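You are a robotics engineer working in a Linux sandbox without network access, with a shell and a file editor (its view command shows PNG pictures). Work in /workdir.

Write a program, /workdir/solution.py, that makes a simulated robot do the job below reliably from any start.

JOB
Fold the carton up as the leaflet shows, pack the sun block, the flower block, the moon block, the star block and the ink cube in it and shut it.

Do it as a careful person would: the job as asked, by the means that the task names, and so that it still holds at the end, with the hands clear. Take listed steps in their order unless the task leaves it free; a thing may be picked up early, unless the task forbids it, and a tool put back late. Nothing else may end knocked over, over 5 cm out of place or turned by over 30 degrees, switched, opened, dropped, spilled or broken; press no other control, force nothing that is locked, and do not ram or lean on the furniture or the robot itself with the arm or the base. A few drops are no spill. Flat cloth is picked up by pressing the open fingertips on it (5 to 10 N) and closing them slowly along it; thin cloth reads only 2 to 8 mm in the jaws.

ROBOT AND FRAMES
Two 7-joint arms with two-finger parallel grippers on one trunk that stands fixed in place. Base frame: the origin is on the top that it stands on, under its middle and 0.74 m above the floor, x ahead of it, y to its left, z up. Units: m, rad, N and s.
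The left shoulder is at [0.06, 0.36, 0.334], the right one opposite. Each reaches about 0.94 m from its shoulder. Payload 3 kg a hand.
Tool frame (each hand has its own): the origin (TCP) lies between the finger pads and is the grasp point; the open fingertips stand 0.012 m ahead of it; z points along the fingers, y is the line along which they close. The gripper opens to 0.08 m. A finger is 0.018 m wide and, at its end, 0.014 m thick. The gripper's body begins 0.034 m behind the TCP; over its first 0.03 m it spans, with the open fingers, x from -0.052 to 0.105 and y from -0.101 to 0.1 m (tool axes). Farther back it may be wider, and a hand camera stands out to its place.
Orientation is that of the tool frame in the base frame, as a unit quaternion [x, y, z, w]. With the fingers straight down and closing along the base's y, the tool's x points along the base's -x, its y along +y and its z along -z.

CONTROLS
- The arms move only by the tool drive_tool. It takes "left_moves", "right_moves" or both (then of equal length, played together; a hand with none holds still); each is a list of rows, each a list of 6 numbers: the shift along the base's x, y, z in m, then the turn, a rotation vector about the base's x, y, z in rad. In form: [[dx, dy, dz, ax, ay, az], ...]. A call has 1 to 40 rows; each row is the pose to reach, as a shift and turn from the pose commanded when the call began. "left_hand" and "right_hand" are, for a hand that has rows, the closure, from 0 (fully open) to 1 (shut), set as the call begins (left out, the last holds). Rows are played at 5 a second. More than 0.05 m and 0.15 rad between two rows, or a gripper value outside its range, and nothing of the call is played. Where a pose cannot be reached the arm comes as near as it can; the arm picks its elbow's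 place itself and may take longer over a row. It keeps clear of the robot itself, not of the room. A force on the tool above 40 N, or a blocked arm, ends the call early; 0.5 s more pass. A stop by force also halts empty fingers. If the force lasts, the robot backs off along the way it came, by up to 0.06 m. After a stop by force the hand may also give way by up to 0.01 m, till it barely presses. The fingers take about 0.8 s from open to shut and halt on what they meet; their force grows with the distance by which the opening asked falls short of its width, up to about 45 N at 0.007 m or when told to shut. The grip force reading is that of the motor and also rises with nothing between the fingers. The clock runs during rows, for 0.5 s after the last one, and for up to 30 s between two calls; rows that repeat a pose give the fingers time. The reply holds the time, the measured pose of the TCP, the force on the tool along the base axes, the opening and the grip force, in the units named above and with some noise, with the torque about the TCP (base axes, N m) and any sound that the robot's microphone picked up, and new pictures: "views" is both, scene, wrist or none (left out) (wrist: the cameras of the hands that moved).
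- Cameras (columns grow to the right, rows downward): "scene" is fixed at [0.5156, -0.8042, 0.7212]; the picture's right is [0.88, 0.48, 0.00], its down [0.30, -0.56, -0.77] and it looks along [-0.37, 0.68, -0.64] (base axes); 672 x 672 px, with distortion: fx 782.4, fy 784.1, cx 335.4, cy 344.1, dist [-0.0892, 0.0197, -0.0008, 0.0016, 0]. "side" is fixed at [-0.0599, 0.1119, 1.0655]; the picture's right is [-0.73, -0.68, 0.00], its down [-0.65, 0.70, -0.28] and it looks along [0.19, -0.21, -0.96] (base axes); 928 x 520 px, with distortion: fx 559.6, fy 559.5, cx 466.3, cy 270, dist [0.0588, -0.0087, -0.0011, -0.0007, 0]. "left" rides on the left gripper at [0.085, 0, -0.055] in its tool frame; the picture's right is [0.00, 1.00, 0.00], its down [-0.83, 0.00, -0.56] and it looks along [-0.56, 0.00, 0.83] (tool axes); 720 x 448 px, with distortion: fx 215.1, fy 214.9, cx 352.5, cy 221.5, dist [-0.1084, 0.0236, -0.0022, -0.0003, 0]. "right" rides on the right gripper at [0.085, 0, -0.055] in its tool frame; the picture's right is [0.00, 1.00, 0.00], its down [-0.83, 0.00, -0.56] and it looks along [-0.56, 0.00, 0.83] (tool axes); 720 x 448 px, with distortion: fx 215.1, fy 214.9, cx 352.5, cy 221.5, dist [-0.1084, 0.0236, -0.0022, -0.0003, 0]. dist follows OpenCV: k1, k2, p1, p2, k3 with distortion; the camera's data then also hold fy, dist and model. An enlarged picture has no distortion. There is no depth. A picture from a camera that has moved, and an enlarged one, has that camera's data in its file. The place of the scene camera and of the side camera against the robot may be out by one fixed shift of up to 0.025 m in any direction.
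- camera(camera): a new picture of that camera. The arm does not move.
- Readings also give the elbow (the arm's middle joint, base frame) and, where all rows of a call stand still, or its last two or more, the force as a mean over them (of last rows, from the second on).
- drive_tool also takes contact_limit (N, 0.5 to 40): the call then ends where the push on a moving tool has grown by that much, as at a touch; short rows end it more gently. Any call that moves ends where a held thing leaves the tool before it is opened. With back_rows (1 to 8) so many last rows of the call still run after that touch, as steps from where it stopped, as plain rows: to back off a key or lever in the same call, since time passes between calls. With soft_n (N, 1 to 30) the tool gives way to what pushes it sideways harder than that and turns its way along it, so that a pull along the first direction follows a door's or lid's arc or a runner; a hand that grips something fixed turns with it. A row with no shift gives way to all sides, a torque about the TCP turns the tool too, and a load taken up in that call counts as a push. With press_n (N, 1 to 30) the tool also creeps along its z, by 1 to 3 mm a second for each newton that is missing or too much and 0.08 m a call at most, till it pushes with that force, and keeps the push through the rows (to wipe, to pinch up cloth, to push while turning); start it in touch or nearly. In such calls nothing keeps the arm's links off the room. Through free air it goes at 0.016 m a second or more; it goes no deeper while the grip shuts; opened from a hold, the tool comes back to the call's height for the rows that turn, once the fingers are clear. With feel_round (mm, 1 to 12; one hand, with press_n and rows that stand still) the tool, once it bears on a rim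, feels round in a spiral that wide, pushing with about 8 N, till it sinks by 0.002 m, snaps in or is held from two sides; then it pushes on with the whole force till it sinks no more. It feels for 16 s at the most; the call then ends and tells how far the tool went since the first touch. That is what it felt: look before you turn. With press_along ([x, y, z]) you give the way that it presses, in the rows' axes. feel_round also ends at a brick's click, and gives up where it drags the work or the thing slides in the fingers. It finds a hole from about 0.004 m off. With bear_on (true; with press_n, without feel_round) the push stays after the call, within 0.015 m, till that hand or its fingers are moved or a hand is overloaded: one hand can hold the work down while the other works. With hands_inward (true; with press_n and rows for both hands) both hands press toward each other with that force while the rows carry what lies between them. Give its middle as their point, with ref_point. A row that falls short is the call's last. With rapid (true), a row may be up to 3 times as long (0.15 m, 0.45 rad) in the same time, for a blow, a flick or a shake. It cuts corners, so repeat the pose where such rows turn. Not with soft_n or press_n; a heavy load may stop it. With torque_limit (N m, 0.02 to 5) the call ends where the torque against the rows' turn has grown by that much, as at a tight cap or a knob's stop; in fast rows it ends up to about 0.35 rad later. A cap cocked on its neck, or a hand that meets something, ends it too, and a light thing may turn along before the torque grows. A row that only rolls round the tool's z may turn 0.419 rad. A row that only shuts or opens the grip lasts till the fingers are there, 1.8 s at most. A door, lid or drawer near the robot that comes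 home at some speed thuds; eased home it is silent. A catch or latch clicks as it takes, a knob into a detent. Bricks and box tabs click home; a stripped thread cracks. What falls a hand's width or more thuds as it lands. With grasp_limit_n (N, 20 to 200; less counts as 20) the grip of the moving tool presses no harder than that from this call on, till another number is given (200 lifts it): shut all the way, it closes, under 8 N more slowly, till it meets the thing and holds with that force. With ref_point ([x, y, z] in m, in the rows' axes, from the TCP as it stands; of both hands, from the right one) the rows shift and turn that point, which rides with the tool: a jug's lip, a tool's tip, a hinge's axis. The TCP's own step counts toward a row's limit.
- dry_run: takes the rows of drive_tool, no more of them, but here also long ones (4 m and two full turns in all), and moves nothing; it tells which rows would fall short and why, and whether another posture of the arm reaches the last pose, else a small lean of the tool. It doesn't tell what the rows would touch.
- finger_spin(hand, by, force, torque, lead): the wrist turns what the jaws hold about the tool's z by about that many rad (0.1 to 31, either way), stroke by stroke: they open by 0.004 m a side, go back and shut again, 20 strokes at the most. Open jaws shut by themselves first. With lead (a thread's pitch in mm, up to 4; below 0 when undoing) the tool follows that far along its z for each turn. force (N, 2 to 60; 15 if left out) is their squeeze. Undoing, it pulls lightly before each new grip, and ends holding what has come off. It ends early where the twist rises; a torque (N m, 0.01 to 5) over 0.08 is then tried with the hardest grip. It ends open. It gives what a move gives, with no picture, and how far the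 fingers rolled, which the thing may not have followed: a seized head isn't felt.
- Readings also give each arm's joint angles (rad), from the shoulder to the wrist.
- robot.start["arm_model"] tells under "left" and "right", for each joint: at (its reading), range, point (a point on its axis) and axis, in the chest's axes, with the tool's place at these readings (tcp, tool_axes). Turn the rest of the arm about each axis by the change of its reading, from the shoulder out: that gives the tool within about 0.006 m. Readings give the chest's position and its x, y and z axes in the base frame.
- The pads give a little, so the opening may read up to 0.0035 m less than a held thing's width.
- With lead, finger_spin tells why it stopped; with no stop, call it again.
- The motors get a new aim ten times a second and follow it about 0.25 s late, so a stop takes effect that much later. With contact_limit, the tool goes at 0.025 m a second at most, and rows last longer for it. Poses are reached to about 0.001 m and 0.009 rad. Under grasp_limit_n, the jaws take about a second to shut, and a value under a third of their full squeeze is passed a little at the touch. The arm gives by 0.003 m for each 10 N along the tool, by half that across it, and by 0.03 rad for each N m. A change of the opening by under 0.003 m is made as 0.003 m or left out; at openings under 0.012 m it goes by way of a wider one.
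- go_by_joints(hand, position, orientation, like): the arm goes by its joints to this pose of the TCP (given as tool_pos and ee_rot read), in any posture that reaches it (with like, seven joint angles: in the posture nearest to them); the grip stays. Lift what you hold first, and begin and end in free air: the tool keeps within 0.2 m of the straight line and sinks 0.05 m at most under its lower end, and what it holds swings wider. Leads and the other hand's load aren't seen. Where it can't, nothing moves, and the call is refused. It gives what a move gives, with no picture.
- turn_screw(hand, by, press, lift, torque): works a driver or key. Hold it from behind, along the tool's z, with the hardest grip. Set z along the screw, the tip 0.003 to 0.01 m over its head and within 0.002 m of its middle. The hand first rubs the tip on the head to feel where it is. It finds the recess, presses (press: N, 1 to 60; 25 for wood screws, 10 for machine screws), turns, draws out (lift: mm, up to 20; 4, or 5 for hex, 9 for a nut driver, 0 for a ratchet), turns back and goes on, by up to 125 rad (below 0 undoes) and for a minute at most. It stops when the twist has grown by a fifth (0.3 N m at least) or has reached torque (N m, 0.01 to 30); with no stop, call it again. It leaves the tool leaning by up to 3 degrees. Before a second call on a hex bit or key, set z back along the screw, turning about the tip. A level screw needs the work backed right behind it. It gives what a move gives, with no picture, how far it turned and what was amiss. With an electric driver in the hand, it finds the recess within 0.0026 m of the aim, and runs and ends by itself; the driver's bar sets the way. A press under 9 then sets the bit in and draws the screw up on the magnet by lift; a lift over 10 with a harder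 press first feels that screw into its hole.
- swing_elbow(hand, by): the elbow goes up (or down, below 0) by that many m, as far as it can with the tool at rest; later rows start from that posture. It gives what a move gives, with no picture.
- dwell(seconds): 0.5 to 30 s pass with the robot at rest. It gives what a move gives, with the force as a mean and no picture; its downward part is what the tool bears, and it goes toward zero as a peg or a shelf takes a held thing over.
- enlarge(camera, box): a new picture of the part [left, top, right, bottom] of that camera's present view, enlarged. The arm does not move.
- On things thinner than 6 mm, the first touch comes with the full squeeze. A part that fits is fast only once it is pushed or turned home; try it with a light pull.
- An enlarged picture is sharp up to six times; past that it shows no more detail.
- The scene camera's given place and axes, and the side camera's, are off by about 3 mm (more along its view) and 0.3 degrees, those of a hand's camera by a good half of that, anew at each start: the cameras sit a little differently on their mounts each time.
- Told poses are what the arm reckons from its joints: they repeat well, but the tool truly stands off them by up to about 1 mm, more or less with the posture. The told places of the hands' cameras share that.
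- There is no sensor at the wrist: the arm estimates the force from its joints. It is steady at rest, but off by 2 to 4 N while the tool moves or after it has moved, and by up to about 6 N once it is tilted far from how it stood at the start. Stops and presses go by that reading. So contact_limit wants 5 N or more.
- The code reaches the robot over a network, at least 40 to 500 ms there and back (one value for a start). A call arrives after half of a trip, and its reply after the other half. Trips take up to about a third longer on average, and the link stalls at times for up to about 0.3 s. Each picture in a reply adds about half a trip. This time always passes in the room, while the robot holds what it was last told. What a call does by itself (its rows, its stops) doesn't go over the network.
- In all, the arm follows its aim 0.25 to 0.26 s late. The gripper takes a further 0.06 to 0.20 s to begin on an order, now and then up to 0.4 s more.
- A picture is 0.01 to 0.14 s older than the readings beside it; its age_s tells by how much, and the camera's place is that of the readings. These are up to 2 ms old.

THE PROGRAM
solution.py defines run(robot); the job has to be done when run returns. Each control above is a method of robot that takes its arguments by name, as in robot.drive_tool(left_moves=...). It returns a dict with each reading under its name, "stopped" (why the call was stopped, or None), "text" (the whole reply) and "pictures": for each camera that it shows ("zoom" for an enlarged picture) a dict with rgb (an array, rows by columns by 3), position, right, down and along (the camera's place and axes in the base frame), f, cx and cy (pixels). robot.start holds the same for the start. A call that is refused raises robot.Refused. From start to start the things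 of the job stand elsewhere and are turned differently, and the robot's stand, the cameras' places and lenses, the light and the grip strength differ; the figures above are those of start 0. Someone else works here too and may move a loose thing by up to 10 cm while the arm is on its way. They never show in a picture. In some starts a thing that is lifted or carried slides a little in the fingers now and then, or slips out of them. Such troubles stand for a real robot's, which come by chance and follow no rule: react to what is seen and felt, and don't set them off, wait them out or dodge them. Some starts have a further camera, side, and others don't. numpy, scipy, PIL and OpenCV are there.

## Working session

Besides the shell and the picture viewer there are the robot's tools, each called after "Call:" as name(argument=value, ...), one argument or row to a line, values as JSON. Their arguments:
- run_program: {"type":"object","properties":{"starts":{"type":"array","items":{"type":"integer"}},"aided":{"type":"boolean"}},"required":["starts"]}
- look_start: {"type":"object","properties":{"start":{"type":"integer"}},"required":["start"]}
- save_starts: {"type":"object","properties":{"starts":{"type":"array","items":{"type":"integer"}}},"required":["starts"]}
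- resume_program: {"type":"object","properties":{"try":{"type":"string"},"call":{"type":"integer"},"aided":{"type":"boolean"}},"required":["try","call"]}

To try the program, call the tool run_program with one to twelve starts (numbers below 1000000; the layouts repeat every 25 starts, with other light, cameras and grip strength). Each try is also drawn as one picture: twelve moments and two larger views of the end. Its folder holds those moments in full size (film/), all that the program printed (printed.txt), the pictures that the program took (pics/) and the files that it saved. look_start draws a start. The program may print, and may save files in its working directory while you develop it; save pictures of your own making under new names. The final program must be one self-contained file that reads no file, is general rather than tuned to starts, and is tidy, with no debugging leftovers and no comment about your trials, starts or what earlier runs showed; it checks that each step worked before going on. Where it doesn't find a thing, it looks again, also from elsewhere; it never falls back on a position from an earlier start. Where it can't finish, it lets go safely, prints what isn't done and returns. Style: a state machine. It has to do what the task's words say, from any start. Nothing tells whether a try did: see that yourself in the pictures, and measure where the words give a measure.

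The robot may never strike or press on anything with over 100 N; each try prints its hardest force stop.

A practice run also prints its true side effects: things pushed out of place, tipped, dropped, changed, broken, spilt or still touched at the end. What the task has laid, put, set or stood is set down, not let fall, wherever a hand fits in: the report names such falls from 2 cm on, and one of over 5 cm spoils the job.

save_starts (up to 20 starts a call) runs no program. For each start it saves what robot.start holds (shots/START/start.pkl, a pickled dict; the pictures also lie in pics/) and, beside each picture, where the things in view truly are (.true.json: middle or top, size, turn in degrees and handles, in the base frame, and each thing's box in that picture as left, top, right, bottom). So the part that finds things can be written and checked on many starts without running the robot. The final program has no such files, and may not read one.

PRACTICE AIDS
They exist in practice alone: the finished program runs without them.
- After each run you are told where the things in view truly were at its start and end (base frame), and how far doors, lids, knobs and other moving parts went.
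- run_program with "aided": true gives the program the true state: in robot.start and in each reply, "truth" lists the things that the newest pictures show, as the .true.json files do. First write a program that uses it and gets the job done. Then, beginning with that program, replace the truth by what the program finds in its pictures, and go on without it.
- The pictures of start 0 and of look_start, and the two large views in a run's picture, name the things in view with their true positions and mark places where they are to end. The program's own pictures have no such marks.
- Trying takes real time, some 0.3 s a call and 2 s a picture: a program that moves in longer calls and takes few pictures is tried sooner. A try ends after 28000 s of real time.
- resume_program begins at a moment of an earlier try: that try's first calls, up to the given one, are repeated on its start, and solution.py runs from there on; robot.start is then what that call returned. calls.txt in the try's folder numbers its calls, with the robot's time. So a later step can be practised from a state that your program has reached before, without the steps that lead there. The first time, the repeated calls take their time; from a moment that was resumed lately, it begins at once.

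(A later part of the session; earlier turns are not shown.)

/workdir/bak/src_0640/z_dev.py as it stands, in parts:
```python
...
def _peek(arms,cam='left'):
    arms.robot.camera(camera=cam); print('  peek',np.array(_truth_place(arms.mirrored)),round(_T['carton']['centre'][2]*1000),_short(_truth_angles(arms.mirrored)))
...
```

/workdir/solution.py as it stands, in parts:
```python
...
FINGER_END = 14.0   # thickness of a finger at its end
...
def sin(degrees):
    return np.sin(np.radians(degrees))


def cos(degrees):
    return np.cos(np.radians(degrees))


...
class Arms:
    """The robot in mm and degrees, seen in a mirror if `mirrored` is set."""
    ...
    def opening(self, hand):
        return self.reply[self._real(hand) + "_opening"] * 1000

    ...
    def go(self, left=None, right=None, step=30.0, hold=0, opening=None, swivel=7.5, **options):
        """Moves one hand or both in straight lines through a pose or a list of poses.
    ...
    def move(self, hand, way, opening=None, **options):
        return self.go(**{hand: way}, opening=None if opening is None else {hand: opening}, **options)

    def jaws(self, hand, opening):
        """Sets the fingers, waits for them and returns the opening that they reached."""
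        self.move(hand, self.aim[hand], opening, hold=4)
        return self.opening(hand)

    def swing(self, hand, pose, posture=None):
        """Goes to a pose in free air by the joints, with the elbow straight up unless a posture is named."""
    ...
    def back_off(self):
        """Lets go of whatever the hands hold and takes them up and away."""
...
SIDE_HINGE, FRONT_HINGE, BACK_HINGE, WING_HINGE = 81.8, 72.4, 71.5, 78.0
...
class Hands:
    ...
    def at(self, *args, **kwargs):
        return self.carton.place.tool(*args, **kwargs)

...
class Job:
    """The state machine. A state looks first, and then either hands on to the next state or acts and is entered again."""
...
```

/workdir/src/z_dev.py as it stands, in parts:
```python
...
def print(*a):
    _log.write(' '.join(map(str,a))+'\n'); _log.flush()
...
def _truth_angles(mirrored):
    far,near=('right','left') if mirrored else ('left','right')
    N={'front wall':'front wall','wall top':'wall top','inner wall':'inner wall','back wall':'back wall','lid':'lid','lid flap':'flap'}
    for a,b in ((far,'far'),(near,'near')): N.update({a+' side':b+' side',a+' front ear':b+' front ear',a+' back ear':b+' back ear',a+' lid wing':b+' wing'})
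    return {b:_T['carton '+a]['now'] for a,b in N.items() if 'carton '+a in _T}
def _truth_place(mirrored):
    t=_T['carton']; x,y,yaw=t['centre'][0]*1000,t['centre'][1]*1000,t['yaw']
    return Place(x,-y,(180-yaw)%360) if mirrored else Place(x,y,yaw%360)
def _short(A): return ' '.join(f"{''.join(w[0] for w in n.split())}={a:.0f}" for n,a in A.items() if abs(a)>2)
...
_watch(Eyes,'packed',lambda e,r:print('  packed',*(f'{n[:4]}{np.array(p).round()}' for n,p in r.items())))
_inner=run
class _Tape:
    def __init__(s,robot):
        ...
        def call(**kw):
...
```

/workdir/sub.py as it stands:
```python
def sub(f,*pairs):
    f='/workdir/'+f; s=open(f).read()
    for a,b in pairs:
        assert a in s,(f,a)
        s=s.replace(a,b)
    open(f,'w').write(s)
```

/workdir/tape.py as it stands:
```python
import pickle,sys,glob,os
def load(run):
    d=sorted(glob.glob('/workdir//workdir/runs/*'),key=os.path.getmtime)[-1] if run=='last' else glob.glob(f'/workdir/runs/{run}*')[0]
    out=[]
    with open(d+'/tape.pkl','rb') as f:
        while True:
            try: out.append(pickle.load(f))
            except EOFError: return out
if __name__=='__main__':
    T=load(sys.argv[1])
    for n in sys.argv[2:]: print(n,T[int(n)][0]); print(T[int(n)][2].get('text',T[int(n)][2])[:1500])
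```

```bash
cd /workdir; ./lg 080_start103 | cut -c1-170; ./lg 080_start108 | cut -c1-170
```

```text
/workdir/runs/080_start103
#0 STATE survey
#5   see [ 146.2 -140.5  166.4] q=0.00  | err [ 0.2 -1.5  0.4] 
#5 STATE clear_leaflet
#8   leaflet [ 355.2 -179.5  -10.4] err [-2.5 -3.8  0.6]
#18   leaflet [ 438.5 -179.5   -0.5] err [-1.5 -4.2  0.5]
#18 STATE clear_tray
#21   tray [147.5 111.5  -2. ] err [-1.5 -0.5  0. ] 5
#30   tray [181.  212.   -0.3] err [-1.  -1.  -0.3] 5
#30 STATE place_blank
#33   see [ 145.8 -140.   166.3] q=0.33  | err [-0.2 -1.   0.3] 
#37 drive l=315,-82,18 F=1,1,1 op=80 STOP stopped in row 20 (left hand): the force on the tool changed by as much as was asked; the commanded pose now lies on the
#41   see [ 206.2 -133.   175.1] q=0.34  | err [-0.8 -1.   0.1] 
#42   see [ 206.2 -133.   175.1] q=0.34  | err [-0.8 -1.   0.1] 
#50   see [ 254.8 -125.   181.8] q=0.41  | err [-0.2 -1.  -0.2] 
#52   see [ 254.5 -125.2  181.8] q=0.38  | err [-0.5 -1.2 -0.2] 
#52 STATE fold_sides
#53   see [ 254.8 -125.5  181.8] q=0.40 ns=2 fs=9 | err [-0.2 -1.5 -0.2] fs:-0
#85   see [ 252.5 -120.5  180.4] q=0.48 ns=79 fs=80 | err [-1.5 -0.5  0.4] 
#85 STATE fold_ears
#86   see [ 252.5 -120.8  180.4] q=0.49 ns=79 fs=80 ffe=-3 fbe=-2 | err [-1.5 -0.8  0.4] 
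#97   see [260.  -40.  180.2] q=0.50 ns=78 fs=81 | err [ 0.  -1.   0.2] 
#120   see [256.8 -38.8 181.1] q=0.49 ns=72 nfe=89 fs=74 ffe=86 fbe=-2 | err [-0.2 -0.8  0.1] 
#131   see [277.5 -12.2 180.5] q=0.51 ns=72 nfe=89 fs=81 ffe=86 fbe=-2 | err [-1.5 -1.2  0.5] 
#154   see [278.  -12.2 180.6] q=0.51 ns=80 nfe=88 nbe=90 fs=77 ffe=86 fbe=86 | err [-1.  -1.2  0.6] 
#154 STATE fold_front
#155   see [277.8 -12.5 180.6] q=0.51 ns=80 nfe=88 nbe=90 fs=78 ffe=86 fbe=86 | err [-1.2 -1.5  0.6] 
#186 drive l=262,-48,65 F=-2,1,17 op=0 heard: click, click
#192   see [ 262.2 -114.   180.3] q=0.59 fw=89 wt=86 iw=94 ns=89 nfe=90 nbe=90 fs=89 ffe=90 fbe=86 | err [ 0.2 -1.   0.3] 
#192 STATE fold_wings
#193   see [ 262.2 -114.   180.3] q=0.60 fw=89 wt=86 iw=94 ns=89 nfe=90 nbe=90 fs=89 ffe=90 fbe=86 | err [ 0.2 -1.   0.3] 
#204   see [252.2  54.2 180.3] q=0.51 fw=89 wt=86 iw=94 ns=89 nfe=90 nbe=90 nw=5 fs=89 ffe=90 fbe=86 fw=2 | err [ 0.2 -1.8  0.3] nw:0
#236   see [262.5  57.  179.4] q=0.64 fw=89 wt=86 iw=94 ns=89 nfe=90 nbe=90 nw=83 fs=89 ffe=90 fbe=86 fw=94 | err [-0.5 -2.   0.4] 
#236 STATE fold_back
#237   see [262.2  57.  179.1] q=0.60 fw=89 wt=86 iw=94 ns=89 nfe=90 nbe=90 nw=83 fs=89 ffe=90 fbe=86 fw=94 | err [-0.8 -2.   0.1] 
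#248   see [255.  -40.2 185. ] q=0.61 fw=89 wt=86 iw=94 ns=89 nfe=90 nbe=90 nw=83 fs=89 ffe=90 fbe=86 fw=94 | err [ 0.  -2.2  0. ] 
#262   see [280.2 -48.2 195.2] q=0.61 fw=89 wt=86 iw=94 bw=30 ns=89 nfe=90 nbe=90 nw=83 fs=89 ffe=90 fbe=86 fw=94 | err [ 0.2 -0.2  0.2] 
#262 STATE fold_flap
#263   see [280.2 -48.2 195.1] q=0.65 fw=89 wt=86 iw=94 bw=30 f=29 ns=89 nfe=90 nbe=90 nw=83 fs=89 ffe=90 fbe=86 fw=94 | err [ 0.2 -0.2  0.1] f:0
#274   see [282.5 -49.5 195. ] q=0.68 fw=89 wt=86 iw=94 bw=31 f=68 ns=89 nfe=90 nbe=90 nw=83 fs=89 ffe=90 fbe=86 fw=94 | err [ 0.5 -0.5  0. ] 
#274 STATE pack
#276   see [280.2 -50.5 194.6] q=0.67 fw=89 wt=86 iw=94 bw=31 f=68 ns=89 nfe=90 nbe=90 nw=83 fs=89 ffe=90 fbe=86 fw=94 | err [-1.8 -1.5 -0.4] 
#276   packed
#280    sun block [ 59.2 212.5 272.1] err [-0.8 -0.5  2.1]
#289 REFUSED it found no way there; nothing moved
#289 TROUBLE pack: it found no way there; nothing moved
#297   see [285.8 -60.2 192.6] q=0.67 fw=89 wt=86 iw=94 bw=31 f=68 ns=89 nfe=90 nbe=90 nw=83 fs=89 ffe=90 fbe=86 fw=94 | err [-2.2 -1.2 -0.4] 
#297   packed sun [ -26.  -29. -181.]
#301    flower block [120. 213. 270.] err [-1.  0.  0.]
#311   see [285.8 -60.  192.7] q=0.67 fw=89 wt=86 iw=94 bw=31 f=68 ns=89 nfe=90 nbe=90 nw=83 fs=89 ffe=90 fbe=86 fw=94 | err [-2.2 -1.  -0.3] 
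#311   packed flow[  29.  -28. -179.] sun [ -26.  -30. -181.]
#315    moon block [241.5 212.  182. ] err [-0.5 -1.   2. ]
#325   see [285.5 -59.8 192.8] q=0.67 fw=89 wt=86 iw=94 bw=31 f=68 ns=89 nfe=90 nbe=90 nw=83 fs=89 ffe=90 fbe=86 fw=94 | err [-2.5 -0.8 -0.2] 
#325   packed moon[ -27.    8. -180.] flow[  28.  -28. -180.] sun [ -26.  -30. -181.]
#329    star block [303.5 212.  180. ] err [-0.5 -1.   0. ]
#337 drive r=261,-76,98 F=1,-0,-1 op=38 right hand out of reach, approached as far as the arm can: row 1 (row 1: the arm would meet the robot's body; short by 0.021 m and
#337 TROUBLE pack: a pose was out of reach
#341 drive r=261,-76,98 F=1,-0,-1 op=62 right hand out of reach, approached as far as the arm can: row 1 (row 1: the arm would meet the robot's body; short by 0.011 m and
#343 drive r=261,-76,98 F=1,-0,-1 op=62 right hand out of reach, approached as far as the arm can: row 1 (row 1: the arm would meet the robot's body; short by 0.021 m and
#344 drive r=261,-76,98 F=1,-0,-1 op=62 right hand out of reach, approached as far as the arm can: row 1 (row 1: the arm would meet the robot's body; short by 0.021 m and
#344 TROUBLE pack: a pose was out of reach
#348 drive r=261,-76,98 F=1,-0,-1 op=80 right hand out of reach, approached as far as the arm can: row 1 (row 1: the arm would meet the robot's body; short by 0.011 m and
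#350 drive r=261,-76,98 F=1,0,-1 op=80 right hand out of reach, approached as far as the arm can: row 1 (row 1: the arm would meet the robot's body; short by 0.021 m and 
#351 drive r=261,-76,98 F=1,-0,-1 op=80 right hand out of reach, approached as far as the arm can: row 1 (row 1: the arm would meet the robot's body; short by 0.021 m and
#351 TROUBLE pack: a pose was out of reach
#355 drive r=261,-76,98 F=1,-0,-1 op=80 right hand out of reach, approached as far as the arm can: row 1 (row 1: the arm would meet the robot's body; short by 0.011 m and
#357 drive r=261,-76,98 F=1,-0,-1 op=80 right hand out of reach, approached as far as the arm can: row 1 (row 1: the arm would meet the robot's body; short by 0.021 m and
#358 drive r=261,-76,98 F=1,-0,-1 op=80 right hand out of reach, approached as far as the arm can: row 1 (row 1: the arm would meet the robot's body; short by 0.021 m and
#358 TROUBLE pack: a pose was out of reach
#362 drive r=261,-76,98 F=1,-0,-1 op=80 right hand out of reach, approached as far as the arm can: row 1 (row 1: the arm would meet the robot's body; short by 0.011 m and
#364 drive r=261,-76,98 F=1,-0,-1 op=80 right hand out of reach, approached as far as the arm can: row 1 (row 1: the arm would meet the robot's body; short by 0.021 m and
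#365 drive r=261,-76,98 F=1,-0,-1 op=80 right hand out of reach, approached as far as the arm can: row 1 (row 1: the arm would meet the robot's body; short by 0.021 m and
#365 TROUBLE pack: a pose was out of reach
#369 drive r=261,-76,98 F=1,-0,-1 op=80 right hand out of reach, approached as far as the arm can: row 1 (row 1: the arm would meet the robot's body; short by 0.011 m and
#371 drive r=261,-76,98 F=1,-0,-1 op=80 right hand out of reach, approached as far as the arm can: row 1 (row 1: the arm would meet the robot's body; short by 0.021 m and
#372 drive r=261,-76,98 F=1,-0,-1 op=80 right hand out of reach, approached as far as the arm can: row 1 (row 1: the arm would meet the robot's body; short by 0.021 m and
#372 TROUBLE pack: a pose was out of reach
#376 drive r=261,-76,98 F=1,-0,-1 op=80 right hand out of reach, approached as far as the arm can: row 1 (row 1: the arm would meet the robot's body; short by 0.011 m and
#378 drive r=261,-76,98 F=1,-0,-1 op=80 right hand out of reach, approached as far as the arm can: row 1 (row 1: the arm would meet the robot's body; short by 0.021 m and
#379 drive r=261,-76,98 F=1,-0,-1 op=80 right hand out of reach, approached as far as the arm can: row 1 (row 1: the arm would meet the robot's body; short by 0.021 m and
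#379 TROUBLE pack: a pose was out of reach
#383 drive r=261,-76,98 F=1,-0,-1 op=80 right hand out of reach, approached as far as the arm can: row 1 (row 1: the arm would meet the robot's body; short by 0.011 m and
#385 drive r=261,-76,98 F=1,-0,-1 op=80 right hand out of reach, approached as far as the arm can: row 1 (row 1: the arm would meet the robot's body; short by 0.021 m and
#386 drive r=261,-76,98 F=1,-0,-1 op=80 right hand out of reach, approached as far as the arm can: row 1 (row 1: the arm would meet the robot's body; short by 0.021 m and
#386 TROUBLE pack: a pose was out of reach
#390 drive r=261,-76,98 F=1,-0,-1 op=80 right hand out of reach, approached as far as the arm can: row 1 (row 1: the arm would meet the robot's body; short by 0.011 m and
#392 drive r=261,-76,98 F=1,-0,-1 op=80 right hand out of reach, approached as far as the arm can: row 1 (row 1: the arm would meet the robot's body; short by 0.021 m and
#393 drive r=261,-76,98 F=1,-0,-1 op=80 right hand out of reach, approached as far as the arm can: row 1 (row 1: the arm would meet the robot's body; short by 0.021 m and
#393 TROUBLE pack: a pose was out of reach
#397 drive r=261,-76,98 F=1,-0,-1 op=80 right hand out of reach, approached as far as the arm can: row 1 (row 1: the arm would meet the robot's body; short by 0.011 m and
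#399 drive r=261,-76,98 F=1,-0,-1 op=80 right hand out of reach, approached as far as the arm can: row 1 (row 1: the arm would meet the robot's body; short by 0.021 m and
#400 drive r=261,-76,98 F=1,-0,-1 op=80 right hand out of reach, approached as far as the arm can: row 1 (row 1: the arm would meet the robot's body; short by 0.021 m and
#400 TROUBLE pack: a pose was out of reach
#404 drive r=261,-76,98 F=1,-0,-1 op=80 right hand out of reach, approached as far as the arm can: row 1 (row 1: the arm would meet the robot's body; short by 0.011 m and
#406 drive r=261,-76,98 F=1,-0,-1 op=80 right hand out of reach, approached as far as the arm can: row 1 (row 1: the arm would meet the robot's body; short by 0.021 m and
#407 drive r=261,-76,98 F=1,-0,-1 op=80 right hand out of reach, approached as far as the arm can: row 1 (row 1: the arm would meet the robot's body; short by 0.021 m and
#407 TROUBLE pack: a pose was out of reach
#411 drive r=261,-76,98 F=1,-0,-1 op=80 right hand out of reach, approached as far as the arm can: row 1 (row 1: the arm would meet the robot's body; short by 0.011 m and
#413 drive r=261,-76,98 F=1,-0,-1 op=80 right hand out of reach, approached as far as the arm can: row 1 (row 1: the arm would meet the robot's body; short by 0.021 m and
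#414 drive r=261,-76,98 F=1,-0,-1 op=80 right hand out of reach, approached as far as the arm can: row 1 (row 1: the arm would meet the robot's body; short by 0.021 m and
#414 TROUBLE pack: a pose was out of reach
#418 drive r=261,-76,98 F=1,-0,-1 op=80 right hand out of reach, approached as far as the arm can: row 1 (row 1: the arm would meet the robot's body; short by 0.011 m and
#420 drive r=261,-76,98 F=1,-0,-1 op=80 right hand out of reach, approached as far as the arm can: row 1 (row 1: the arm would meet the robot's body; short by 0.021 m and
#421 drive r=261,-76,98 F=1,-0,-1 op=80 right hand out of reach, approached as far as the arm can: row 1 (row 1: the arm would meet the robot's body; short by 0.021 m and
#421 TROUBLE pack: a pose was out of reach
#425 drive r=261,-76,98 F=1,-0,-1 op=80 right hand out of reach, approached as far as the arm can: row 1 (row 1: the arm would meet the robot's body; short by 0.011 m and
#427 drive r=261,-76,98 F=1,-0,-1 op=80 right hand out of reach, approached as far as the arm can: row 1 (row 1: the arm would meet the robot's body; short by 0.021 m and
#428 drive r=261,-76,98 F=1,-0,-1 op=80 right hand out of reach, approached as far as the arm can: row 1 (row 1: the arm would meet the robot's body; short by 0.021 m and
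#428 TROUBLE pack: a pose was out of reach
#432 drive r=261,-76,98 F=1,-0,-1 op=80 right hand out of reach, approached as far as the arm can: row 1 (row 1: the arm would meet the robot's body; short by 0.011 m and
#434 drive r=261,-76,98 F=1,-0,-1 op=80 right hand out of reach, approached as far as the arm can: row 1 (row 1: the arm would meet the robot's body; short by 0.021 m and
#435 drive r=261,-76,98 F=1,-0,-1 op=80 right hand out of reach, approached as far as the arm can: row 1 (row 1: the arm would meet the robot's body; short by 0.021 m and
#435 TROUBLE pack: a pose was out of reach
#439 drive r=261,-76,98 F=1,-0,-1 op=80 right hand out of reach, approached as far as the arm can: row 1 (row 1: the arm would meet the robot's body; short by 0.011 m and
#441 drive r=261,-76,98 F=1,-0,-1 op=80 right hand out of reach, approached as far as the arm can: row 1 (row 1: the arm would meet the robot's body; short by 0.021 m and
#441 too often pack
#442 drive r=261,-76,98 F=1,-0,-1 op=80 right hand out of reach, approached as far as the arm can: row 1 (row 1: the arm would meet the robot's body; short by 0.021 m and
#442 Traceback (most recent call last):
#442   File "solution.py", line 1502, in run
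#442   File "solution.py", line 1408, in run
#442   File "solution.py", line 245, in rest
#442   File "solution.py", line 234, in rise
#442   File "solution.py", line 210, in move
#442   File "solution.py", line 185, in go
#442 <run_path>.Trouble: a pose was out of reach
/workdir/runs/080_start108
#0 STATE survey
#5   see [ 129.6 -145.8  172.1] q=0.00  | err [-0.4  0.2  0.1] 
#5 STATE clear_leaflet
#8   leaflet [ 301.2 -220.    -4.7] err [-3.1 -2.4  0.3]
#18   leaflet [ 438.5 -217.    -1.3] err [-2.5 -1.7 -0.3]
#18 STATE clear_tray
#21   tray [166.5 136.    3.5] err [ 1.5 -2.   0.5] 5
#30   tray [180.5 209.5   0.1] err [ 1.5 -3.5  0.1] 5
#30 STATE place_blank
#33   see [ 129.9 -146.   172.2] q=0.37  | err [-0.1  0.   0.2] 
#41   see [ 129.9 -146.   172.2] q=0.06  | err [-117.1  -32.    -9.8] 
#43   see [ 247.1 -114.2  181.7] q=0.36  | err [ 0.1 -0.2 -0.3] 
#45   see [ 247.1 -114.2  181.7] q=0.39  | err [ 0.1 -0.2 -0.3] 
#45 STATE fold_sides
#46   see [ 247.1 -114.2  181.7] q=0.40 ns=3 fs=12 | err [ 0.1 -0.2 -0.3] fs:0
#78   see [ 256.2 -120.5  179.2] q=0.42 ns=76 fs=85 | err [ 2.2 -0.5 -0.8] 
#78 STATE fold_ears
#79   see [ 252.  -120.5  180.2] q=0.46 ns=82 fs=79 | err [-2.  -0.5  0.2] 
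#90   see [258.8 -41.  180.4] q=0.46 ns=81 nbe=-2 fs=79 | err [-1.2  0.   0.4] 
#113   see [255.5 -39.5 181.3] q=0.47 ns=73 nfe=88 fs=72 ffe=86 | err [-1.5 -0.5  0.3] 
#124   see [276.8 -11.2 180.2] q=0.47 ns=73 nfe=89 fs=80 ffe=86 | err [-1.2 -0.2  0.2] 
#147   see [277.5 -11.5 180.3] q=0.49 ns=82 nfe=88 nbe=92 fs=77 ffe=86 fbe=84 | err [-1.5 -0.5  0.3] 
#147 STATE fold_front
#148   see [277.2 -11.5 180.4] q=0.54 fw=85 wt=15 ns=82 nfe=88 nbe=92 fs=77 ffe=86 fbe=84 | err [-1.8 -0.5  0.4] fw:-0 wt:-0
#185 drive l=262,-47,70 F=-0,-0,2 op=0 STOP stopped in row 2 (left hand): the held thing left the tool; the commanded pose is now the measured one
#193   see [ 262.5 -121.5  179.9] q=0.55 fw=55 wt=45 iw=45 ns=83 nfe=88 nbe=92 fs=80 ffe=86 fbe=84 | err [-1.5 -0.5 -0.1] fw:41 wt:57 iw:56
#212 drive l=253,-54,65 F=-1,3,8 op=46 STOP stopped in row 8 (left hand): the force on the tool passed its limit at 44 N (the readings are from after the stop); the
#212 TROUBLE fold_front: stopped in row 8 (left hand): the force on the tool passed its limit at 44 N (the readings are from after the stop); the commanded pose is now th
#222   see [ 262.5 -115.5  179.8] q=0.56 fw=55 wt=45 iw=44 ns=82 nfe=88 nbe=92 fs=81 ffe=86 fbe=84 | err [-1.5 -0.5 -0.2] fw:41 wt:57 iw:54
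#241 drive l=253,-55,65 F=-2,4,6 op=47 STOP stopped in row 8 (left hand): the force on the tool passed its limit at 44 N (the readings are from after the stop); the
#241 TROUBLE fold_front: stopped in row 8 (left hand): the force on the tool passed its limit at 44 N (the readings are from after the stop); the commanded pose is now th
#251   see [ 262.2 -116.2  180.2] q=0.55 fw=55 wt=45 iw=44 ns=82 nfe=88 nbe=92 fs=80 ffe=86 fbe=84 | err [-1.8 -0.2  0.2] fw:41 wt:57 iw:54
#270 drive l=253,-55,65 F=-2,3,9 op=46 STOP stopped in row 8 (left hand): the force on the tool passed its limit at 48 N (the readings are from after the stop); the
#270 TROUBLE fold_front: stopped in row 8 (left hand): the force on the tool passed its limit at 48 N (the readings are from after the stop); the commanded pose is now th
#280   see [ 261.5 -117.2  180.3] q=0.53 fw=35 wt=60 iw=60 ns=83 nfe=88 nbe=92 fs=81 ffe=86 fbe=84 | err [-1.5 -0.2  0.3] fw:41 iw:53
#299 drive l=252,-55,65 F=0,3,9 op=46 STOP stopped in row 8 (left hand): the force on the tool passed its limit at 45 N (the readings are from after the stop); the
#299 TROUBLE fold_front: stopped in row 8 (left hand): the force on the tool passed its limit at 45 N (the readings are from after the stop); the commanded pose is now th
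#309   see [ 262.  -116.5  180.4] q=0.53 fw=35 wt=60 iw=60 ns=82 nfe=88 nbe=92 fs=81 ffe=86 fbe=84 | err [-1.  -0.5  0.4] fw:41 iw:53
#328 drive l=252,-54,65 F=0,4,6 op=46 STOP stopped in row 8 (left hand): the force on the tool passed its limit at 43 N (the readings are from after the stop); the
#328 TROUBLE fold_front: stopped in row 8 (left hand): the force on the tool passed its limit at 43 N (the readings are from after the stop); the commanded pose is now th
#336 too often fold_front
```

```bash
cd /workdir; for r in 080_start103 080_start108 076_start120 071_start104 071_start122; do echo $r; ls -l --time-style=full-iso runs/$r | awk '{print $7,$9}' | cut -c1-8,19- | tr '\n' ' '; echo; ls runs/$r/pics | wc -l; ls -l --time-style=full-iso runs/$r/pics | awk 'NR>1{print substr($7,1,8)}' | sort | sed -n '1p;$p'; done; head -5 runs/080_start103/calls.txt; nproc; uptime
```

```text
080_start103
  00:00:00 calls.txt 07:07:36 film 00:00:00 film.png 07:06:25 log.txt 07:01:39 pics 06:39:00 printed.txt 06:39:00 solution.py 07:06:25 tape.pkl 
88
00:00:00
00:00:00
080_start108
  00:00:00 calls.txt 07:10:29 film 00:00:00 film.png 07:09:35 log.txt 07:05:49 pics 06:39:00 printed.txt 06:38:59 solution.py 07:09:35 tape.pkl 
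54
00:00:00
00:00:00
076_start120
  00:00:00 calls.txt 05:43:13 film 00:00:00 film.png 05:42:44 log.txt 05:42:42 pics 05:23:07 printed.txt 05:23:06 solution.py 05:42:44 tape.pkl 
96
00:00:00
00:00:00
071_start104
  00:00:00 calls.txt 04:59:44 film 00:00:00 film.png 04:59:13 log.txt 04:59:11 pics 04:41:49 printed.txt 04:41:49 solution.py 04:59:13 tape.pkl 
92
00:00:00
00:00:00
071_start122
  00:00:00 calls.txt 04:58:52 film 00:00:00 film.png 04:58:20 log.txt 04:58:19 pics 04:41:50 printed.txt 04:41:49 solution.py 04:58:20 tape.pkl 
88
00:00:00
00:00:00
1 2.7 s drive_tool
2 5.0 s go_by_joints
3 8.7 s go_by_joints
4 9.1 s enlarge
5 10.4 s enlarge
2
 07:11:07 up 10:18,  0 users,  load average: 0.11, 0.06, 0.09
```

```bash
cd /workdir; ./lg 080_start108 176 192 | cut -c1-150; ./lg 071_start104 186 196 | cut -c1-150;  ./lg 080_start103 280 297 | cut -c1-150
```

```text
/workdir/runs/080_start108
#176 drive l=252,-45,27 F=-1,-1,2 op=17
#177 drive l=252,-55,24 F=0,2,0 op=28
#178 drive l=252,-45,27 F=1,2,2 op=14
#179 drive l=252,-55,24 F=0,1,0 op=28
#180 drive l=252,-45,26 F=-0,1,2 op=13
#181 drive l=252,-55,25 F=1,2,1 op=28
#182 drive l=252,-46,27 F=-0,0,-1 op=50
#183 drive l=252,-46,93 F=0,0,-1 op=50
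#184 drive l=262,-47,83 F=-0,1,1 op=4
#185 drive l=262,-47,70 F=-0,-0,2 op=0 STOP stopped in row 2 (left hand): the held thing left the tool; the commanded pose is now the measured one
#186 drive l=262,-47,70 F=-1,0,1 op=0
#187 drive l=262,-48,62 F=-1,1,11 op=0
#188 drive l=262,-46,83 F=-1,0,-1 op=0
STATE fold_front
#189 drive r=387,-209,140 F=-1,-2,-1 op=32
#190 go_by r=350,-480,330 F=-1,-0,0 op=32
#191 drive l=262,-46,140 F=0,1,0 op=0
#192 go_by l=287,-150,260 F=-0,0,-1 op=0
/workdir/runs/071_start104
#186 drive l=252,-54,24 F=-0,2,-0 op=28
#187 drive l=252,-45,27 F=1,4,5 op=16
#188 drive l=252,-54,24 F=1,0,-1 op=27
#189 drive l=252,-45,25 F=-1,0,-1 op=9
#190 drive l=252,-46,27 F=0,0,-1 op=50
#191 drive l=252,-46,94 F=1,0,-1 op=50
#192 drive l=262,-47,83 F=-0,2,0 op=0
#193 drive l=262,-47,69 F=0,1,-1 op=0
#194 drive l=262,-48,65 F=-5,4,18 op=0 heard: click, click
#195 drive l=262,-46,83 F=1,2,-0 op=0
#196 drive r=386,-208,140 F=1,1,-1 op=32
/workdir/runs/080_start103
#280 enlar
   sun block [ 59.2 212.5 272.1] err [-0.8 -0.5  2.1]
#281 drive r=59,210,48 F=1,1,-0 op=48
#282 drive r=59,210,23 F=0,-0,1 op=48
#283 drive r=59,210,24 F=0,-0,1 op=29
#284 drive r=300,-19,82 F=1,1,-0 op=29
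#285 drive r=301,-19,23 F=0,0,-0 op=29
#286 drive r=301,-19,23 F=0,0,-0 op=38
#287 drive r=301,-19,98 F=1,-0,-1 op=38
STATE pack
#288 drive r=301,-19,140 F=-1,1,-1 op=38
#289 REFUSED it found no way there; nothing moved
TROUBLE pack: it found no way there; nothing moved
#290 drive l=20,680,360 F=0,0,-1 op=40
#291 drive l=20,680,404 F=-1,0,-1 op=40
#292 drive r=301,-19,140 F=-1,1,-0 op=62
#293 drive r=303,-28,184 F=-0,0,-0 op=62
#294 go_by l=380,300,330 F=-0,1,-0 op=40
#295 go_by r=350,-480,330 F=1,1,-1 op=62
STATE pack
#296 go_by r=292,-94,183 F=-1,0,-1 op=62
#297 enlar
```

```bash
cd /workdir; cat > jq <<'E'
#!/usr/bin/env python3
"jq RUN FROM TO hand : joints and elbow"
import sys,numpy as np
from tape import load
T=load(sys.argv[1]); h=sys.argv[4]
for i in range(int(sys.argv[2]),int(sys.argv[3])+1):
    n,kw,r=T[i]
    if h+'_elbow' in r and (h+'_moves' in kw or kw.get('hand')==h): print(i,n[:5],np.round(np.array(r[h+'_tool_pos'])*1000).astype(int).tolist(),np.round(r[h+'_joint angles'],2).tolist(),np.round(np.array(r[h+'_elbow'])*1000).astype(int).tolist())
E
chmod +x jq; ./jq 080_start103 272 337 right | awk 'NR<14 || NR>28'; python3 tape.py 080_start103 337 | grep -i reach; ./jq 071_start104 277 346 right | awk 'NR%4==0'
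```

```text
272 drive [358, -245, 172] [1.04, -0.44, -0.67, 2.89, -0.74, 0.79, 0.74] [66, -452, 647]
273 go_by [308, -93, 273] [0.8, -0.49, 0.02, 2.73, 0.01, 0.9, 0.55] [5, -414, 651]
275 go_by [294, -93, 182] [1.05, -0.32, -0.23, 2.85, -0.12, 0.61, -0.89] [66, -388, 659]
277 go_by [200, 170, 200] [0.26, 0.37, 1.08, 2.19, -0.46, 0.83, 0.06] [188, -251, 614]
279 drive [59, 211, 83] [0.82, 0.59, 0.68, 2.2, -0.93, 0.39, 0.66] [179, -157, 560]
281 drive [59, 210, 48] [0.88, 0.67, 0.59, 2.17, -1.02, 0.34, 0.68] [183, -138, 540]
282 drive [59, 210, 23] [0.92, 0.73, 0.54, 2.13, -1.1, 0.32, 0.74] [186, -126, 524]
283 drive [59, 210, 24] [0.92, 0.72, 0.54, 2.13, -1.1, 0.32, 0.74] [186, -126, 524]
284 drive [300, -19, 82] [-0.28, 0.43, 0.98, 2.67, -0.87, 0.21, -0.34] [245, -343, 602]
285 drive [301, -19, 23] [0.11, 0.54, 0.53, 2.57, -1.16, 0.08, -0.09] [277, -293, 569]
286 drive [301, -19, 23] [0.11, 0.54, 0.53, 2.57, -1.16, 0.08, -0.09] [277, -293, 569]
287 drive [301, -19, 98] [-0.4, 0.39, 1.11, 2.7, -0.76, 0.24, -0.42] [232, -352, 612]
288 drive [301, -19, 140] [-0.76, 0.4, 1.51, 2.72, -0.65, 0.36, -0.49] [209, -389, 623]
312 go_by [200, 170, 200] [0.26, 0.37, 1.08, 2.19, -0.46, 0.82, 0.06] [188, -251, 614]
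314 drive [239, 214, 83] [0.89, 0.58, 0.41, 2.02, -0.73, 0.65, 1.84] [183, -157, 558]
316 drive [239, 212, 47] [0.89, 0.66, 0.39, 2.0, -0.82, 0.61, 1.87] [194, -143, 538]
317 drive [239, 212, 24] [0.92, 0.71, 0.36, 1.98, -0.85, 0.58, 1.9] [197, -133, 524]
318 drive [239, 212, 24] [0.92, 0.71, 0.36, 1.98, -0.85, 0.58, 1.9] [197, -133, 524]
319 drive [315, -64, 82] [-0.5, 0.41, 1.05, 2.74, -0.91, 0.2, -0.39] [238, -376, 607]
320 drive [316, -64, 23] [-0.02, 0.52, 0.52, 2.62, -1.26, 0.05, -0.09] [279, -323, 573]
321 drive [316, -64, 23] [-0.02, 0.52, 0.52, 2.62, -1.26, 0.05, -0.09] [279, -323, 573]
322 drive [316, -65, 97] [-0.63, 0.38, 1.21, 2.77, -0.79, 0.22, -0.48] [223, -384, 616]
323 drive [316, -64, 140] [-1.02, 0.44, 1.62, 2.79, -0.73, 0.38, -0.52] [199, -430, 621]
324 go_by [295, -104, 183] [0.97, -0.34, -0.16, 2.87, -0.09, 0.6, -0.9] [55, -390, 659]
326 go_by [200, 170, 200] [0.26, 0.37, 1.07, 2.19, -0.45, 0.83, 0.06] [187, -250, 614]
328 drive [299, 213, 82] [0.8, 0.62, 0.41, 1.95, -0.74, 0.66, 1.74] [207, -161, 548]
330 drive [301, 212, 48] [0.83, 0.69, 0.37, 1.93, -0.79, 0.61, 1.78] [214, -148, 529]
331 drive [301, 212, 24] [0.86, 0.74, 0.34, 1.9, -0.82, 0.58, 1.8] [217, -138, 514]
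332 drive [301, 212, 24] [0.85, 0.74, 0.34, 1.9, -0.82, 0.58, 1.8] [217, -138, 514]
333 drive [260, -76, 82] [-0.57, 0.38, 1.14, 2.85, -1.12, 0.15, -0.15] [225, -378, 615]
334 drive [260, -77, 24] [-0.12, 0.54, 0.64, 2.66, -1.71, 0.11, 0.36] [283, -337, 571]
335 drive [260, -77, 24] [-0.12, 0.54, 0.64, 2.66, -1.7, 0.11, 0.35] [283, -337, 572]
336 drive [261, -76, 98] [-0.9, 0.8, 1.39, 2.82, -1.43, 0.59, -0.0] [272, -496, 542]
337 drive [261, -76, 98] [-0.9, 0.8, 1.39, 2.82, -1.44, 0.59, -0.0] [272, -496, 542]
right hand out of reach, approached as far as the arm can: row 1 (row 1: the arm would meet the robot's body; short by 0.021 m and 0.0 rad)
282 go_by [200, 171, 200] [0.26, 0.38, 1.08, 2.19, -0.46, 0.83, 0.06] [188, -251, 614]
288 drive [58, 208, 24] [0.93, 0.72, 0.53, 2.14, -1.12, 0.32, 0.81] [182, -125, 526]
292 drive [296, -18, 98] [-0.41, 0.4, 1.12, 2.7, -0.77, 0.24, -0.43] [234, -354, 611]
299 drive [119, 208, 48] [0.78, 0.67, 0.58, 2.17, -1.0, 0.33, 0.59] [206, -152, 539]
303 drive [243, -34, 23] [0.46, 0.45, 0.25, 2.63, -1.41, -0.08, 0.24] [239, -249, 583]
308 go_by [200, 170, 200] [0.26, 0.38, 1.08, 2.19, -0.45, 0.83, 0.06] [189, -251, 614]
314 drive [180, 208, 24] [0.72, 0.74, 0.53, 2.11, -1.0, 0.31, 0.48] [232, -153, 519]
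318 drive [307, -53, 98] [-0.58, 0.37, 1.2, 2.76, -0.73, 0.23, -0.54] [222, -373, 617]
325 drive [238, 211, 47] [0.9, 0.65, 0.39, 2.0, -0.81, 0.61, 1.89] [193, -143, 538]
329 drive [253, -68, 23] [0.3, 0.45, 0.29, 2.65, -1.64, -0.08, 0.35] [252, -275, 584]
334 go_by [200, 170, 200] [0.25, 0.38, 1.08, 2.19, -0.45, 0.82, 0.05] [189, -251, 614]
340 drive [298, 211, 24] [0.85, 0.74, 0.34, 1.91, -0.83, 0.58, 1.82] [217, -139, 515]
344 drive [290, -96, 97] [-0.86, 0.36, 1.37, 2.88, -0.81, 0.2, -0.55] [204, -403, 624]
```

```bash
cd /workdir; ./lg 080_start108 148 178 | cut -c1-150;./lg 080_start103 165 180 | cut -c1-150; ls runs/080_start108/film; sed -n '160p;176p;190p' runs/080_start108/calls.txt
```

```text
/workdir/runs/080_start108
#148 enlar
  see [277.2 -11.5 180.4] q=0.54 fw=85 wt=15 ns=82 nfe=88 nbe=92 fs=77 ffe=86 fbe=84 | err [-1.8 -0.5  0.4] fw:-0 wt:-0
#149 go_by l=380,300,331 F=0,0,-1 op=56
#150 go_by r=368,-60,140 F=-0,-1,3 op=0
#151 drive r=367,-60,82 F=-1,-0,2 op=30
#152 drive r=367,-60,44 F=0,-0,2 op=30
#153 drive r=359,-61,45 F=-0,-1,5 op=3
#154 drive r=344,-165,58 F=-2,1,1 op=3
#155 go_by l=317,83,140 F=0,1,-0 op=56
#156 drive l=317,83,16 F=-0,-0,0 op=0
#157 drive l=317,69,16 F=-1,9,-1 op=0
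#158 drive l=317,64,32 F=-0,8,1 op=0 r=344,-168,45 F=-1,-10,11 op=3
#159 drive l=318,-32,106 F=-0,2,1 op=0
#160 drive l=307,-72,64 F=-0,0,6 op=0
#161 dwell
#162 drive l=317,38,81 F=-1,-1,-1 op=0
#163 drive l=317,55,110 F=0,1,-1 op=0 r=344,-164,45 F=-0,-2,3 op=3
#164 go_by l=253,47,123 F=1,0,-0 op=0
#165 drive l=252,48,94 F=1,0,1 op=46
#166 drive l=252,-44,68 F=-1,0,2 op=47
#167 drive l=253,-60,42 F=1,2,10 op=47
#168 drive r=344,-164,45 F=-0,-1,1 op=32
#169 drive r=387,-209,102 F=-0,-0,2 op=32
#170 drive l=252,-58,39 F=-1,-0,3 op=36
#171 drive l=252,-55,36 F=-0,-1,5 op=27
#172 drive l=252,-52,32 F=1,-2,5 op=23
#173 drive l=252,-54,25 F=0,1,4 op=28
#174 drive l=252,-45,26 F=-1,1,4 op=19
#175 drive l=252,-54,24 F=1,2,2 op=28
#176 drive l=252,-45,27 F=-1,-1,2 op=17
#177 drive l=252,-55,24 F=0,2,0 op=28
#178 drive l=252,-45,27 F=1,2,2 op=14
/workdir/runs/080_start103
#165 drive l=317,65,32 F=0,11,2 op=0 r=344,-168,44 F=1,-11,9 op=2
#166 drive l=316,-31,106 F=0,2,-0 op=0
#167 drive l=307,-72,63 F=2,0,6 op=0
#168 dwell
#169 drive l=317,38,80 F=-0,-0,2 op=0
#170 drive l=316,55,110 F=-0,-1,-1 op=0 r=344,-165,44 F=0,2,2 op=2
#171 go_by l=252,47,123 F=0,0,-0 op=0
#172 drive l=252,48,94 F=0,-1,1 op=45
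#173 drive l=252,-44,69 F=2,-1,4 op=46
#174 drive l=252,-61,50 F=-5,11,29 op=45
#175 drive r=344,-165,45 F=0,1,-1 op=32
#176 drive r=387,-208,103 F=1,1,-1 op=32
#177 drive l=252,-58,38 F=-1,0,1 op=36
#178 drive l=252,-55,36 F=-1,-1,4 op=26
#179 drive l=252,-51,32 F=-2,-0,4 op=21
#180 drive l=252,-54,25 F=-1,1,5 op=28
00_0s.png
01_41s.png
02_70s.png
03_113s.png
04_167s.png
05_237s.png
06_297s.png
07_417s.png
08_577s.png
09_753s.png
10_842s.png
11_969s.png
160 460.8 s drive_tool
176 501.5 s drive_tool
190 527.0 s go_by_joints
```

```bash
cd /workdir; python3 - <<'E'
from sub import sub
sub('src/z_dev.py',('_inner=run\n','''def _peek(arms,cam='left',only=None):
    arms.robot.camera(camera=cam); A=_truth_angles(arms.mirrored)
    print('  peek',np.array(_truth_place(arms.mirrored)),round(_T['carton']['centre'][2]*1000),_short({n:a for n,a in A.items() if not only or any(w in n for w in only)}))
_inner=run
'''))
E
cat > mx <<'E'
#!/bin/bash
# mx RUN CALL FILE : practice build that replays a tape and then runs experiment(job) of FILE
cd /workdir; ./mk $1 $2 >/dev/null
cat $3 >> solution.py
cat >> solution.py <<'F'
class _Live(BaseException): pass
def _inner(robot):
    job=Job(robot); call=Arms._call
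    def guard(self,control,**k):
        if robot._n>=len(robot._old)-1 and Arms._call is guard: Arms._call=call; raise _Live
        return call(self,control,**k)
    Arms._call=guard
    try:
        state='survey'
        while state:
            try: state=getattr(job,state)()
            except Trouble: job.arms.back_off()
    except _Live: experiment(job)
F
python3 -m py_compile solution.py && echo ok
E
chmod +x mx; cat > dev/x1.py <<'E'
def experiment(job):
    arms=job.arms; self=job.hands; gap=46
    def pk(): _peek(arms,'left',['wall','side','front'])
    def on_inner_wall(u, angle):
        return u, -FRONT_HINGE + 42 * sin(angle) - 1.5 * cos(angle), 50 + 42 * cos(angle) + 1.5 * sin(angle)
    def straddle(v, z, y, lean=12):
        return self.at((10, v, z), 0, lean, -90, (0, -y))
    outside = gap / 2 + FINGER_END
    hold=arms.aim['right']
    arms.swing("left", straddle(-125, 110, outside, 0), "roll front"); pk()
    arms.move("left", straddle(-125, 85, outside, 6), gap)
    for p in [straddle(-108, 78, outside), straddle(-85, 87, outside)]+[straddle(*on_inner_wall(0, angle)[1:], outside) for angle in (15, 30, 45, 60, 75)]:
        arms.go(left=p,step=8); pk()
    for p in [straddle(-38, 58, gap / 2),straddle(-31, 54, gap / 2), straddle(-30, 44, gap / 2),straddle(-30, 37, gap / 2), straddle(-29.5, 30, gap / 2)]:
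        arms.go(left=p,step=4); pk()
    arms.jaws('right',32)
    arms.go(right=[self.at((-SIDE_HINGE, 60, 66), 90, 25, 90), self.at((-125, 90, 90), 90, 15, 90)])
    for gap, z in ((36, 25), (28, 21), (22, 17), (28, 11)):
        arms.move("left", straddle(-74.4, z, -gap / 2, 0), gap, step=5, hold=2); pk()
    for _ in range(8):
        arms.move("left", straddle(-74.4, 12, -4.5, 0), 0, hold=4); pk()
        if arms.opening("left") < 11:
            break
        arms.move("left", straddle(-72, 11, -12, 0), 28, hold=3); pk()
E
./mx 080_start108 163 dev/x1.py
```

```text
ok
```

Call:
resume_program(
  try="080_start108",
  call=163,
  aided=true,
)

```text
start 108: the program ran to its end; ended at 548 s after 47 calls; force stops 0; side effects: order tray was pushed out of place; gift box front is still touched; gift box inner is still touched; picture: runs/081_start108/film.png
truly, at the start (base frame, m): carton middle [0.13, -0.146, 0.002], turned 172.0 degrees; sun block middle [0.043, 0.131, 0.014], turned -87.0 degrees; carton inside top [0.13, -0.148, 0.003], turned 172.0 degrees; flower block middle [0.104, 0.134, 0.014], turned -87.0 degrees; moon block middle [0.226, 0.142, 0.014], turned -87.0 degrees; star block middle [0.287, 0.146, 0.014], turned -87.0 degrees; ink cube middle [0.165, 0.138, 0.014], turned -87.0 degrees; yellow t-shirt middle [0.481, 0.35, 0.036], its own corners (two of the hem, then the upper outer ends) [[0.402, 0.345, 0.005], [0.474, 0.353, 0.005], [0.53, 0.251, 0.005], [0.426, 0.426, 0.005]], the middle of its top edge [0.565, 0.327, 0.009], 20% lying open; blue basket middle [0.478, 0.34, 0.04], turned -90.0 degrees; box folding leaflet middle [0.4, -0.226, 0.133], turned -95.0 degrees; carton left front ear middle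 [0.248, -0.064, 0.002], turned to -0.0 degrees (shut 90.0, open 0.0)
truly, at the end (base frame, m): carton middle [0.263, -0.113, 0.002], turned 180.0 degrees; sun block middle [0.057, 0.213, 0.014], turned -90.0 degrees; carton inside top [0.263, -0.115, 0.004], turned 180.0 degrees; flower block middle [0.118, 0.213, 0.014], turned -90.0 degrees; moon block middle [0.24, 0.213, 0.014], turned -90.0 degrees; star block middle [0.301, 0.213, 0.014], turned -90.0 degrees; ink cube middle [0.179, 0.212, 0.014], turned -90.0 degrees; carton front wall middle [0.264, -0.042, 0.027], turned to 89.9 degrees (shut 90.0, open 0.0); carton inner wall middle [0.264, -0.049, 0.03], turned to 108.8 degrees (shut 90.0, open 0.0); carton wall top middle [0.264, -0.045, 0.053], turned to 69.5 degrees (shut 90.0, open 0.0); carton right front ear middle [0.211, -0.045, 0.028], turned to 89.9 degrees (shut 90.0, open 0.0); carton left front ear middle [0.317, -0.045, 0.028], turned to 89.9 degrees (shut 90.0, open 0.0); carton right side middle [0.181, -0.113, 0.027], turned to 88.2 degrees (shut 90.0, open 0.0); carton left back ear middle [0.318, -0.185, 0.027], turned to 83.6 degrees (shut 90.0, open 0.0); carton left side middle [0.346, -0.113, 0.027], turned to 88.2 degrees (shut 90.0, open 0.0); carton left lid wing middle [0.359, -0.304, 0.002], turned to 0.3 degrees (shut 90.0, open 0.0)
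truly, parts that move: carton left front ear turns from 90 (shut) to 0 (open) degrees: -0 at the start, -2 to 145.9 on the way, 89.9 at the end; carton left lid wing turns from 90 (shut) to 0 (open) degrees: 0 at the start, 0 to 0.4 on the way, 0.3 at the end; carton inner wall turns from 90 (shut) to 0 (open) degrees: 0 at the start, 0 to 108.8 on the way, 108.8 at the end; carton wall top turns from 90 (shut) to 0 (open) degrees: -0 at the start, -0.2 to 97.3 on the way, 69.5 at the end; carton front wall turns from 90 (shut) to 0 (open) degrees: -0 at the start, -0.2 to 90.3 on the way, 89.9 at the end; carton left side turns from 90 (shut) to 0 (open) degrees: -0 at the start, -0 to 136 on the way, 88.2 at the end; carton left back ear turns from 90 (shut) to 0 (open) degrees: 0 at the start, -2.9 to 142.4 on the way, 83.6 at the end; carton lid flap turns from 90 (shut) to 0 (open) degrees: 0 at the start, 0 to 0 on the way, 0 at the end
```

```bash
cd /workdir; cat > lv <<'E'
#!/bin/bash
# lv RUN : live part of a log, a call and its peek to a line
f=$(ls -d /workdir/runs/$1*|tail -1); sed -n '/=== live/,$p' $f/log.txt | grep -v ' camer$' | cut -c1-170 | awk '/^  peek/{sub(/  peek/,""); printf " |%s",$0; next}{printf "\n%s",$0}'; echo
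E
chmod +x lv; ./lv 081
```

```text
=== live from here
#163 drive l=317,55,110 F=0,1,-1 op=0 r=344,-164,45 F=-0,-2,3 op=3
#164 go_by l=253,47,123 F=0,0,-1 op=0 | [ 263. -115.  180.] 2 fw=51 wt=50 iw=5 fs=90 ffe=87 ns=80 nfe=88
#166 drive l=252,48,94 F=0,0,0 op=46
#167 drive l=252,32,84 F=0,1,-0 op=46 | [ 263. -115.  180.] 2 fw=51 wt=50 iw=5 fs=90 ffe=87 ns=80 nfe=88
#169 drive l=252,9,92 F=-0,2,-0 op=46 | [ 263. -115.  180.] 2 fw=55 wt=50 iw=5 fs=90 ffe=88 ns=80 nfe=88
#171 drive l=252,-13,96 F=-1,1,0 op=46 | [ 263. -115.  180.] 2 fw=66 wt=52 iw=5 fs=90 ffe=88 ns=80 nfe=88
#173 drive l=252,-24,93 F=-1,1,-0 op=46 | [ 263. -115.  180.] 2 fw=68 wt=59 iw=5 fs=90 ffe=88 ns=81 nfe=88
#175 drive l=252,-32,86 F=0,1,1 op=46 | [ 263. -115.  180.] 2 fw=69 wt=68 iw=7 fs=90 ffe=88 ns=81 nfe=88
#177 drive l=252,-40,77 F=-0,1,2 op=47 | [ 263. -115.  180.] 2 fw=70 wt=76 iw=8 fs=90 ffe=88 ns=81 nfe=88
#179 drive l=252,-44,68 F=-1,-0,2 op=47 | [ 263. -115.  180.] 2 fw=71 wt=83 iw=12 fs=90 ffe=88 ns=84 nfe=92
#181 drive l=252,-51,66 F=1,2,1 op=46 | [ 263. -115.  180.] 2 fw=79 wt=81 iw=10 fs=90 ffe=89 ns=84 nfe=100
#183 drive l=252,-59,63 F=-2,1,1 op=46 | [ 263. -115.  180.] 2 fw=86 wt=80 iw=10 fs=90 ffe=89 ns=86 nfe=110
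#185 drive l=252,-61,54 F=-2,-1,3 op=47 | [ 263. -115.  180.] 2 fw=89 wt=88 iw=12 fs=90 ffe=90 ns=92 nfe=110
#187 drive l=252,-60,52 F=-4,4,17 op=47 | [ 263. -115.  180.] 2 fw=89 wt=86 iw=16 fs=90 ffe=90 ns=92 nfe=110
#189 drive l=252,-60,50 F=-6,9,29 op=46 | [ 263. -115.  180.] 1 fw=89 wt=82 iw=23 fs=90 ffe=90 ns=92 nfe=109
#191 drive r=344,-164,43 F=-1,-1,2 op=32
#192 drive r=387,-209,103 F=-1,-0,-1 op=32
#193 drive l=252,-59,39 F=1,-0,2 op=36 | [ 263. -116.  180.] 2 fw=87 wt=87 iw=48 fs=89 ffe=89 ns=89 nfe=89
#195 drive l=252,-55,35 F=-0,-0,2 op=28 | [ 262. -117.  180.] 2 fw=89 wt=96 iw=53 fs=90 ffe=90 ns=90 nfe=90
#197 drive l=252,-52,32 F=-1,-1,3 op=23 | [ 262. -115.  180.] 2 fw=89 wt=97 iw=60 fs=90 ffe=90 ns=90 nfe=90
#199 drive l=252,-54,26 F=-0,2,4 op=28 | [ 263. -114.  180.] 2 fw=89 wt=97 iw=57 fs=90 ffe=90 ns=90 nfe=90
#201 drive l=252,-45,26 F=-1,-0,3 op=19 | [ 263. -109.  180.] 2 fw=89 wt=82 iw=83 fs=89 ffe=90 ns=89 nfe=90
#203 drive l=252,-54,25 F=0,2,2 op=28 | [ 263. -114.  180.] 2 fw=88 wt=83 iw=72 fs=89 ffe=90 ns=89 nfe=90
#205 drive l=252,-45,26 F=-0,1,1 op=14 | [ 263. -111.  180.] 2 fw=90 wt=72 iw=101 fs=88 ffe=90 ns=88 nfe=90
#207 drive l=252,-55,24 F=-0,0,1 op=28 | [ 264. -115.  180.] 2 fw=88 wt=74 iw=82 fs=88 ffe=89 ns=88 nfe=89
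#209 drive l=252,-45,25 F=0,1,2 op=10 | [ 263. -113.  180.] 2 fw=90 wt=70 iw=108 fs=88 ffe=90 ns=88 nfe=90
```

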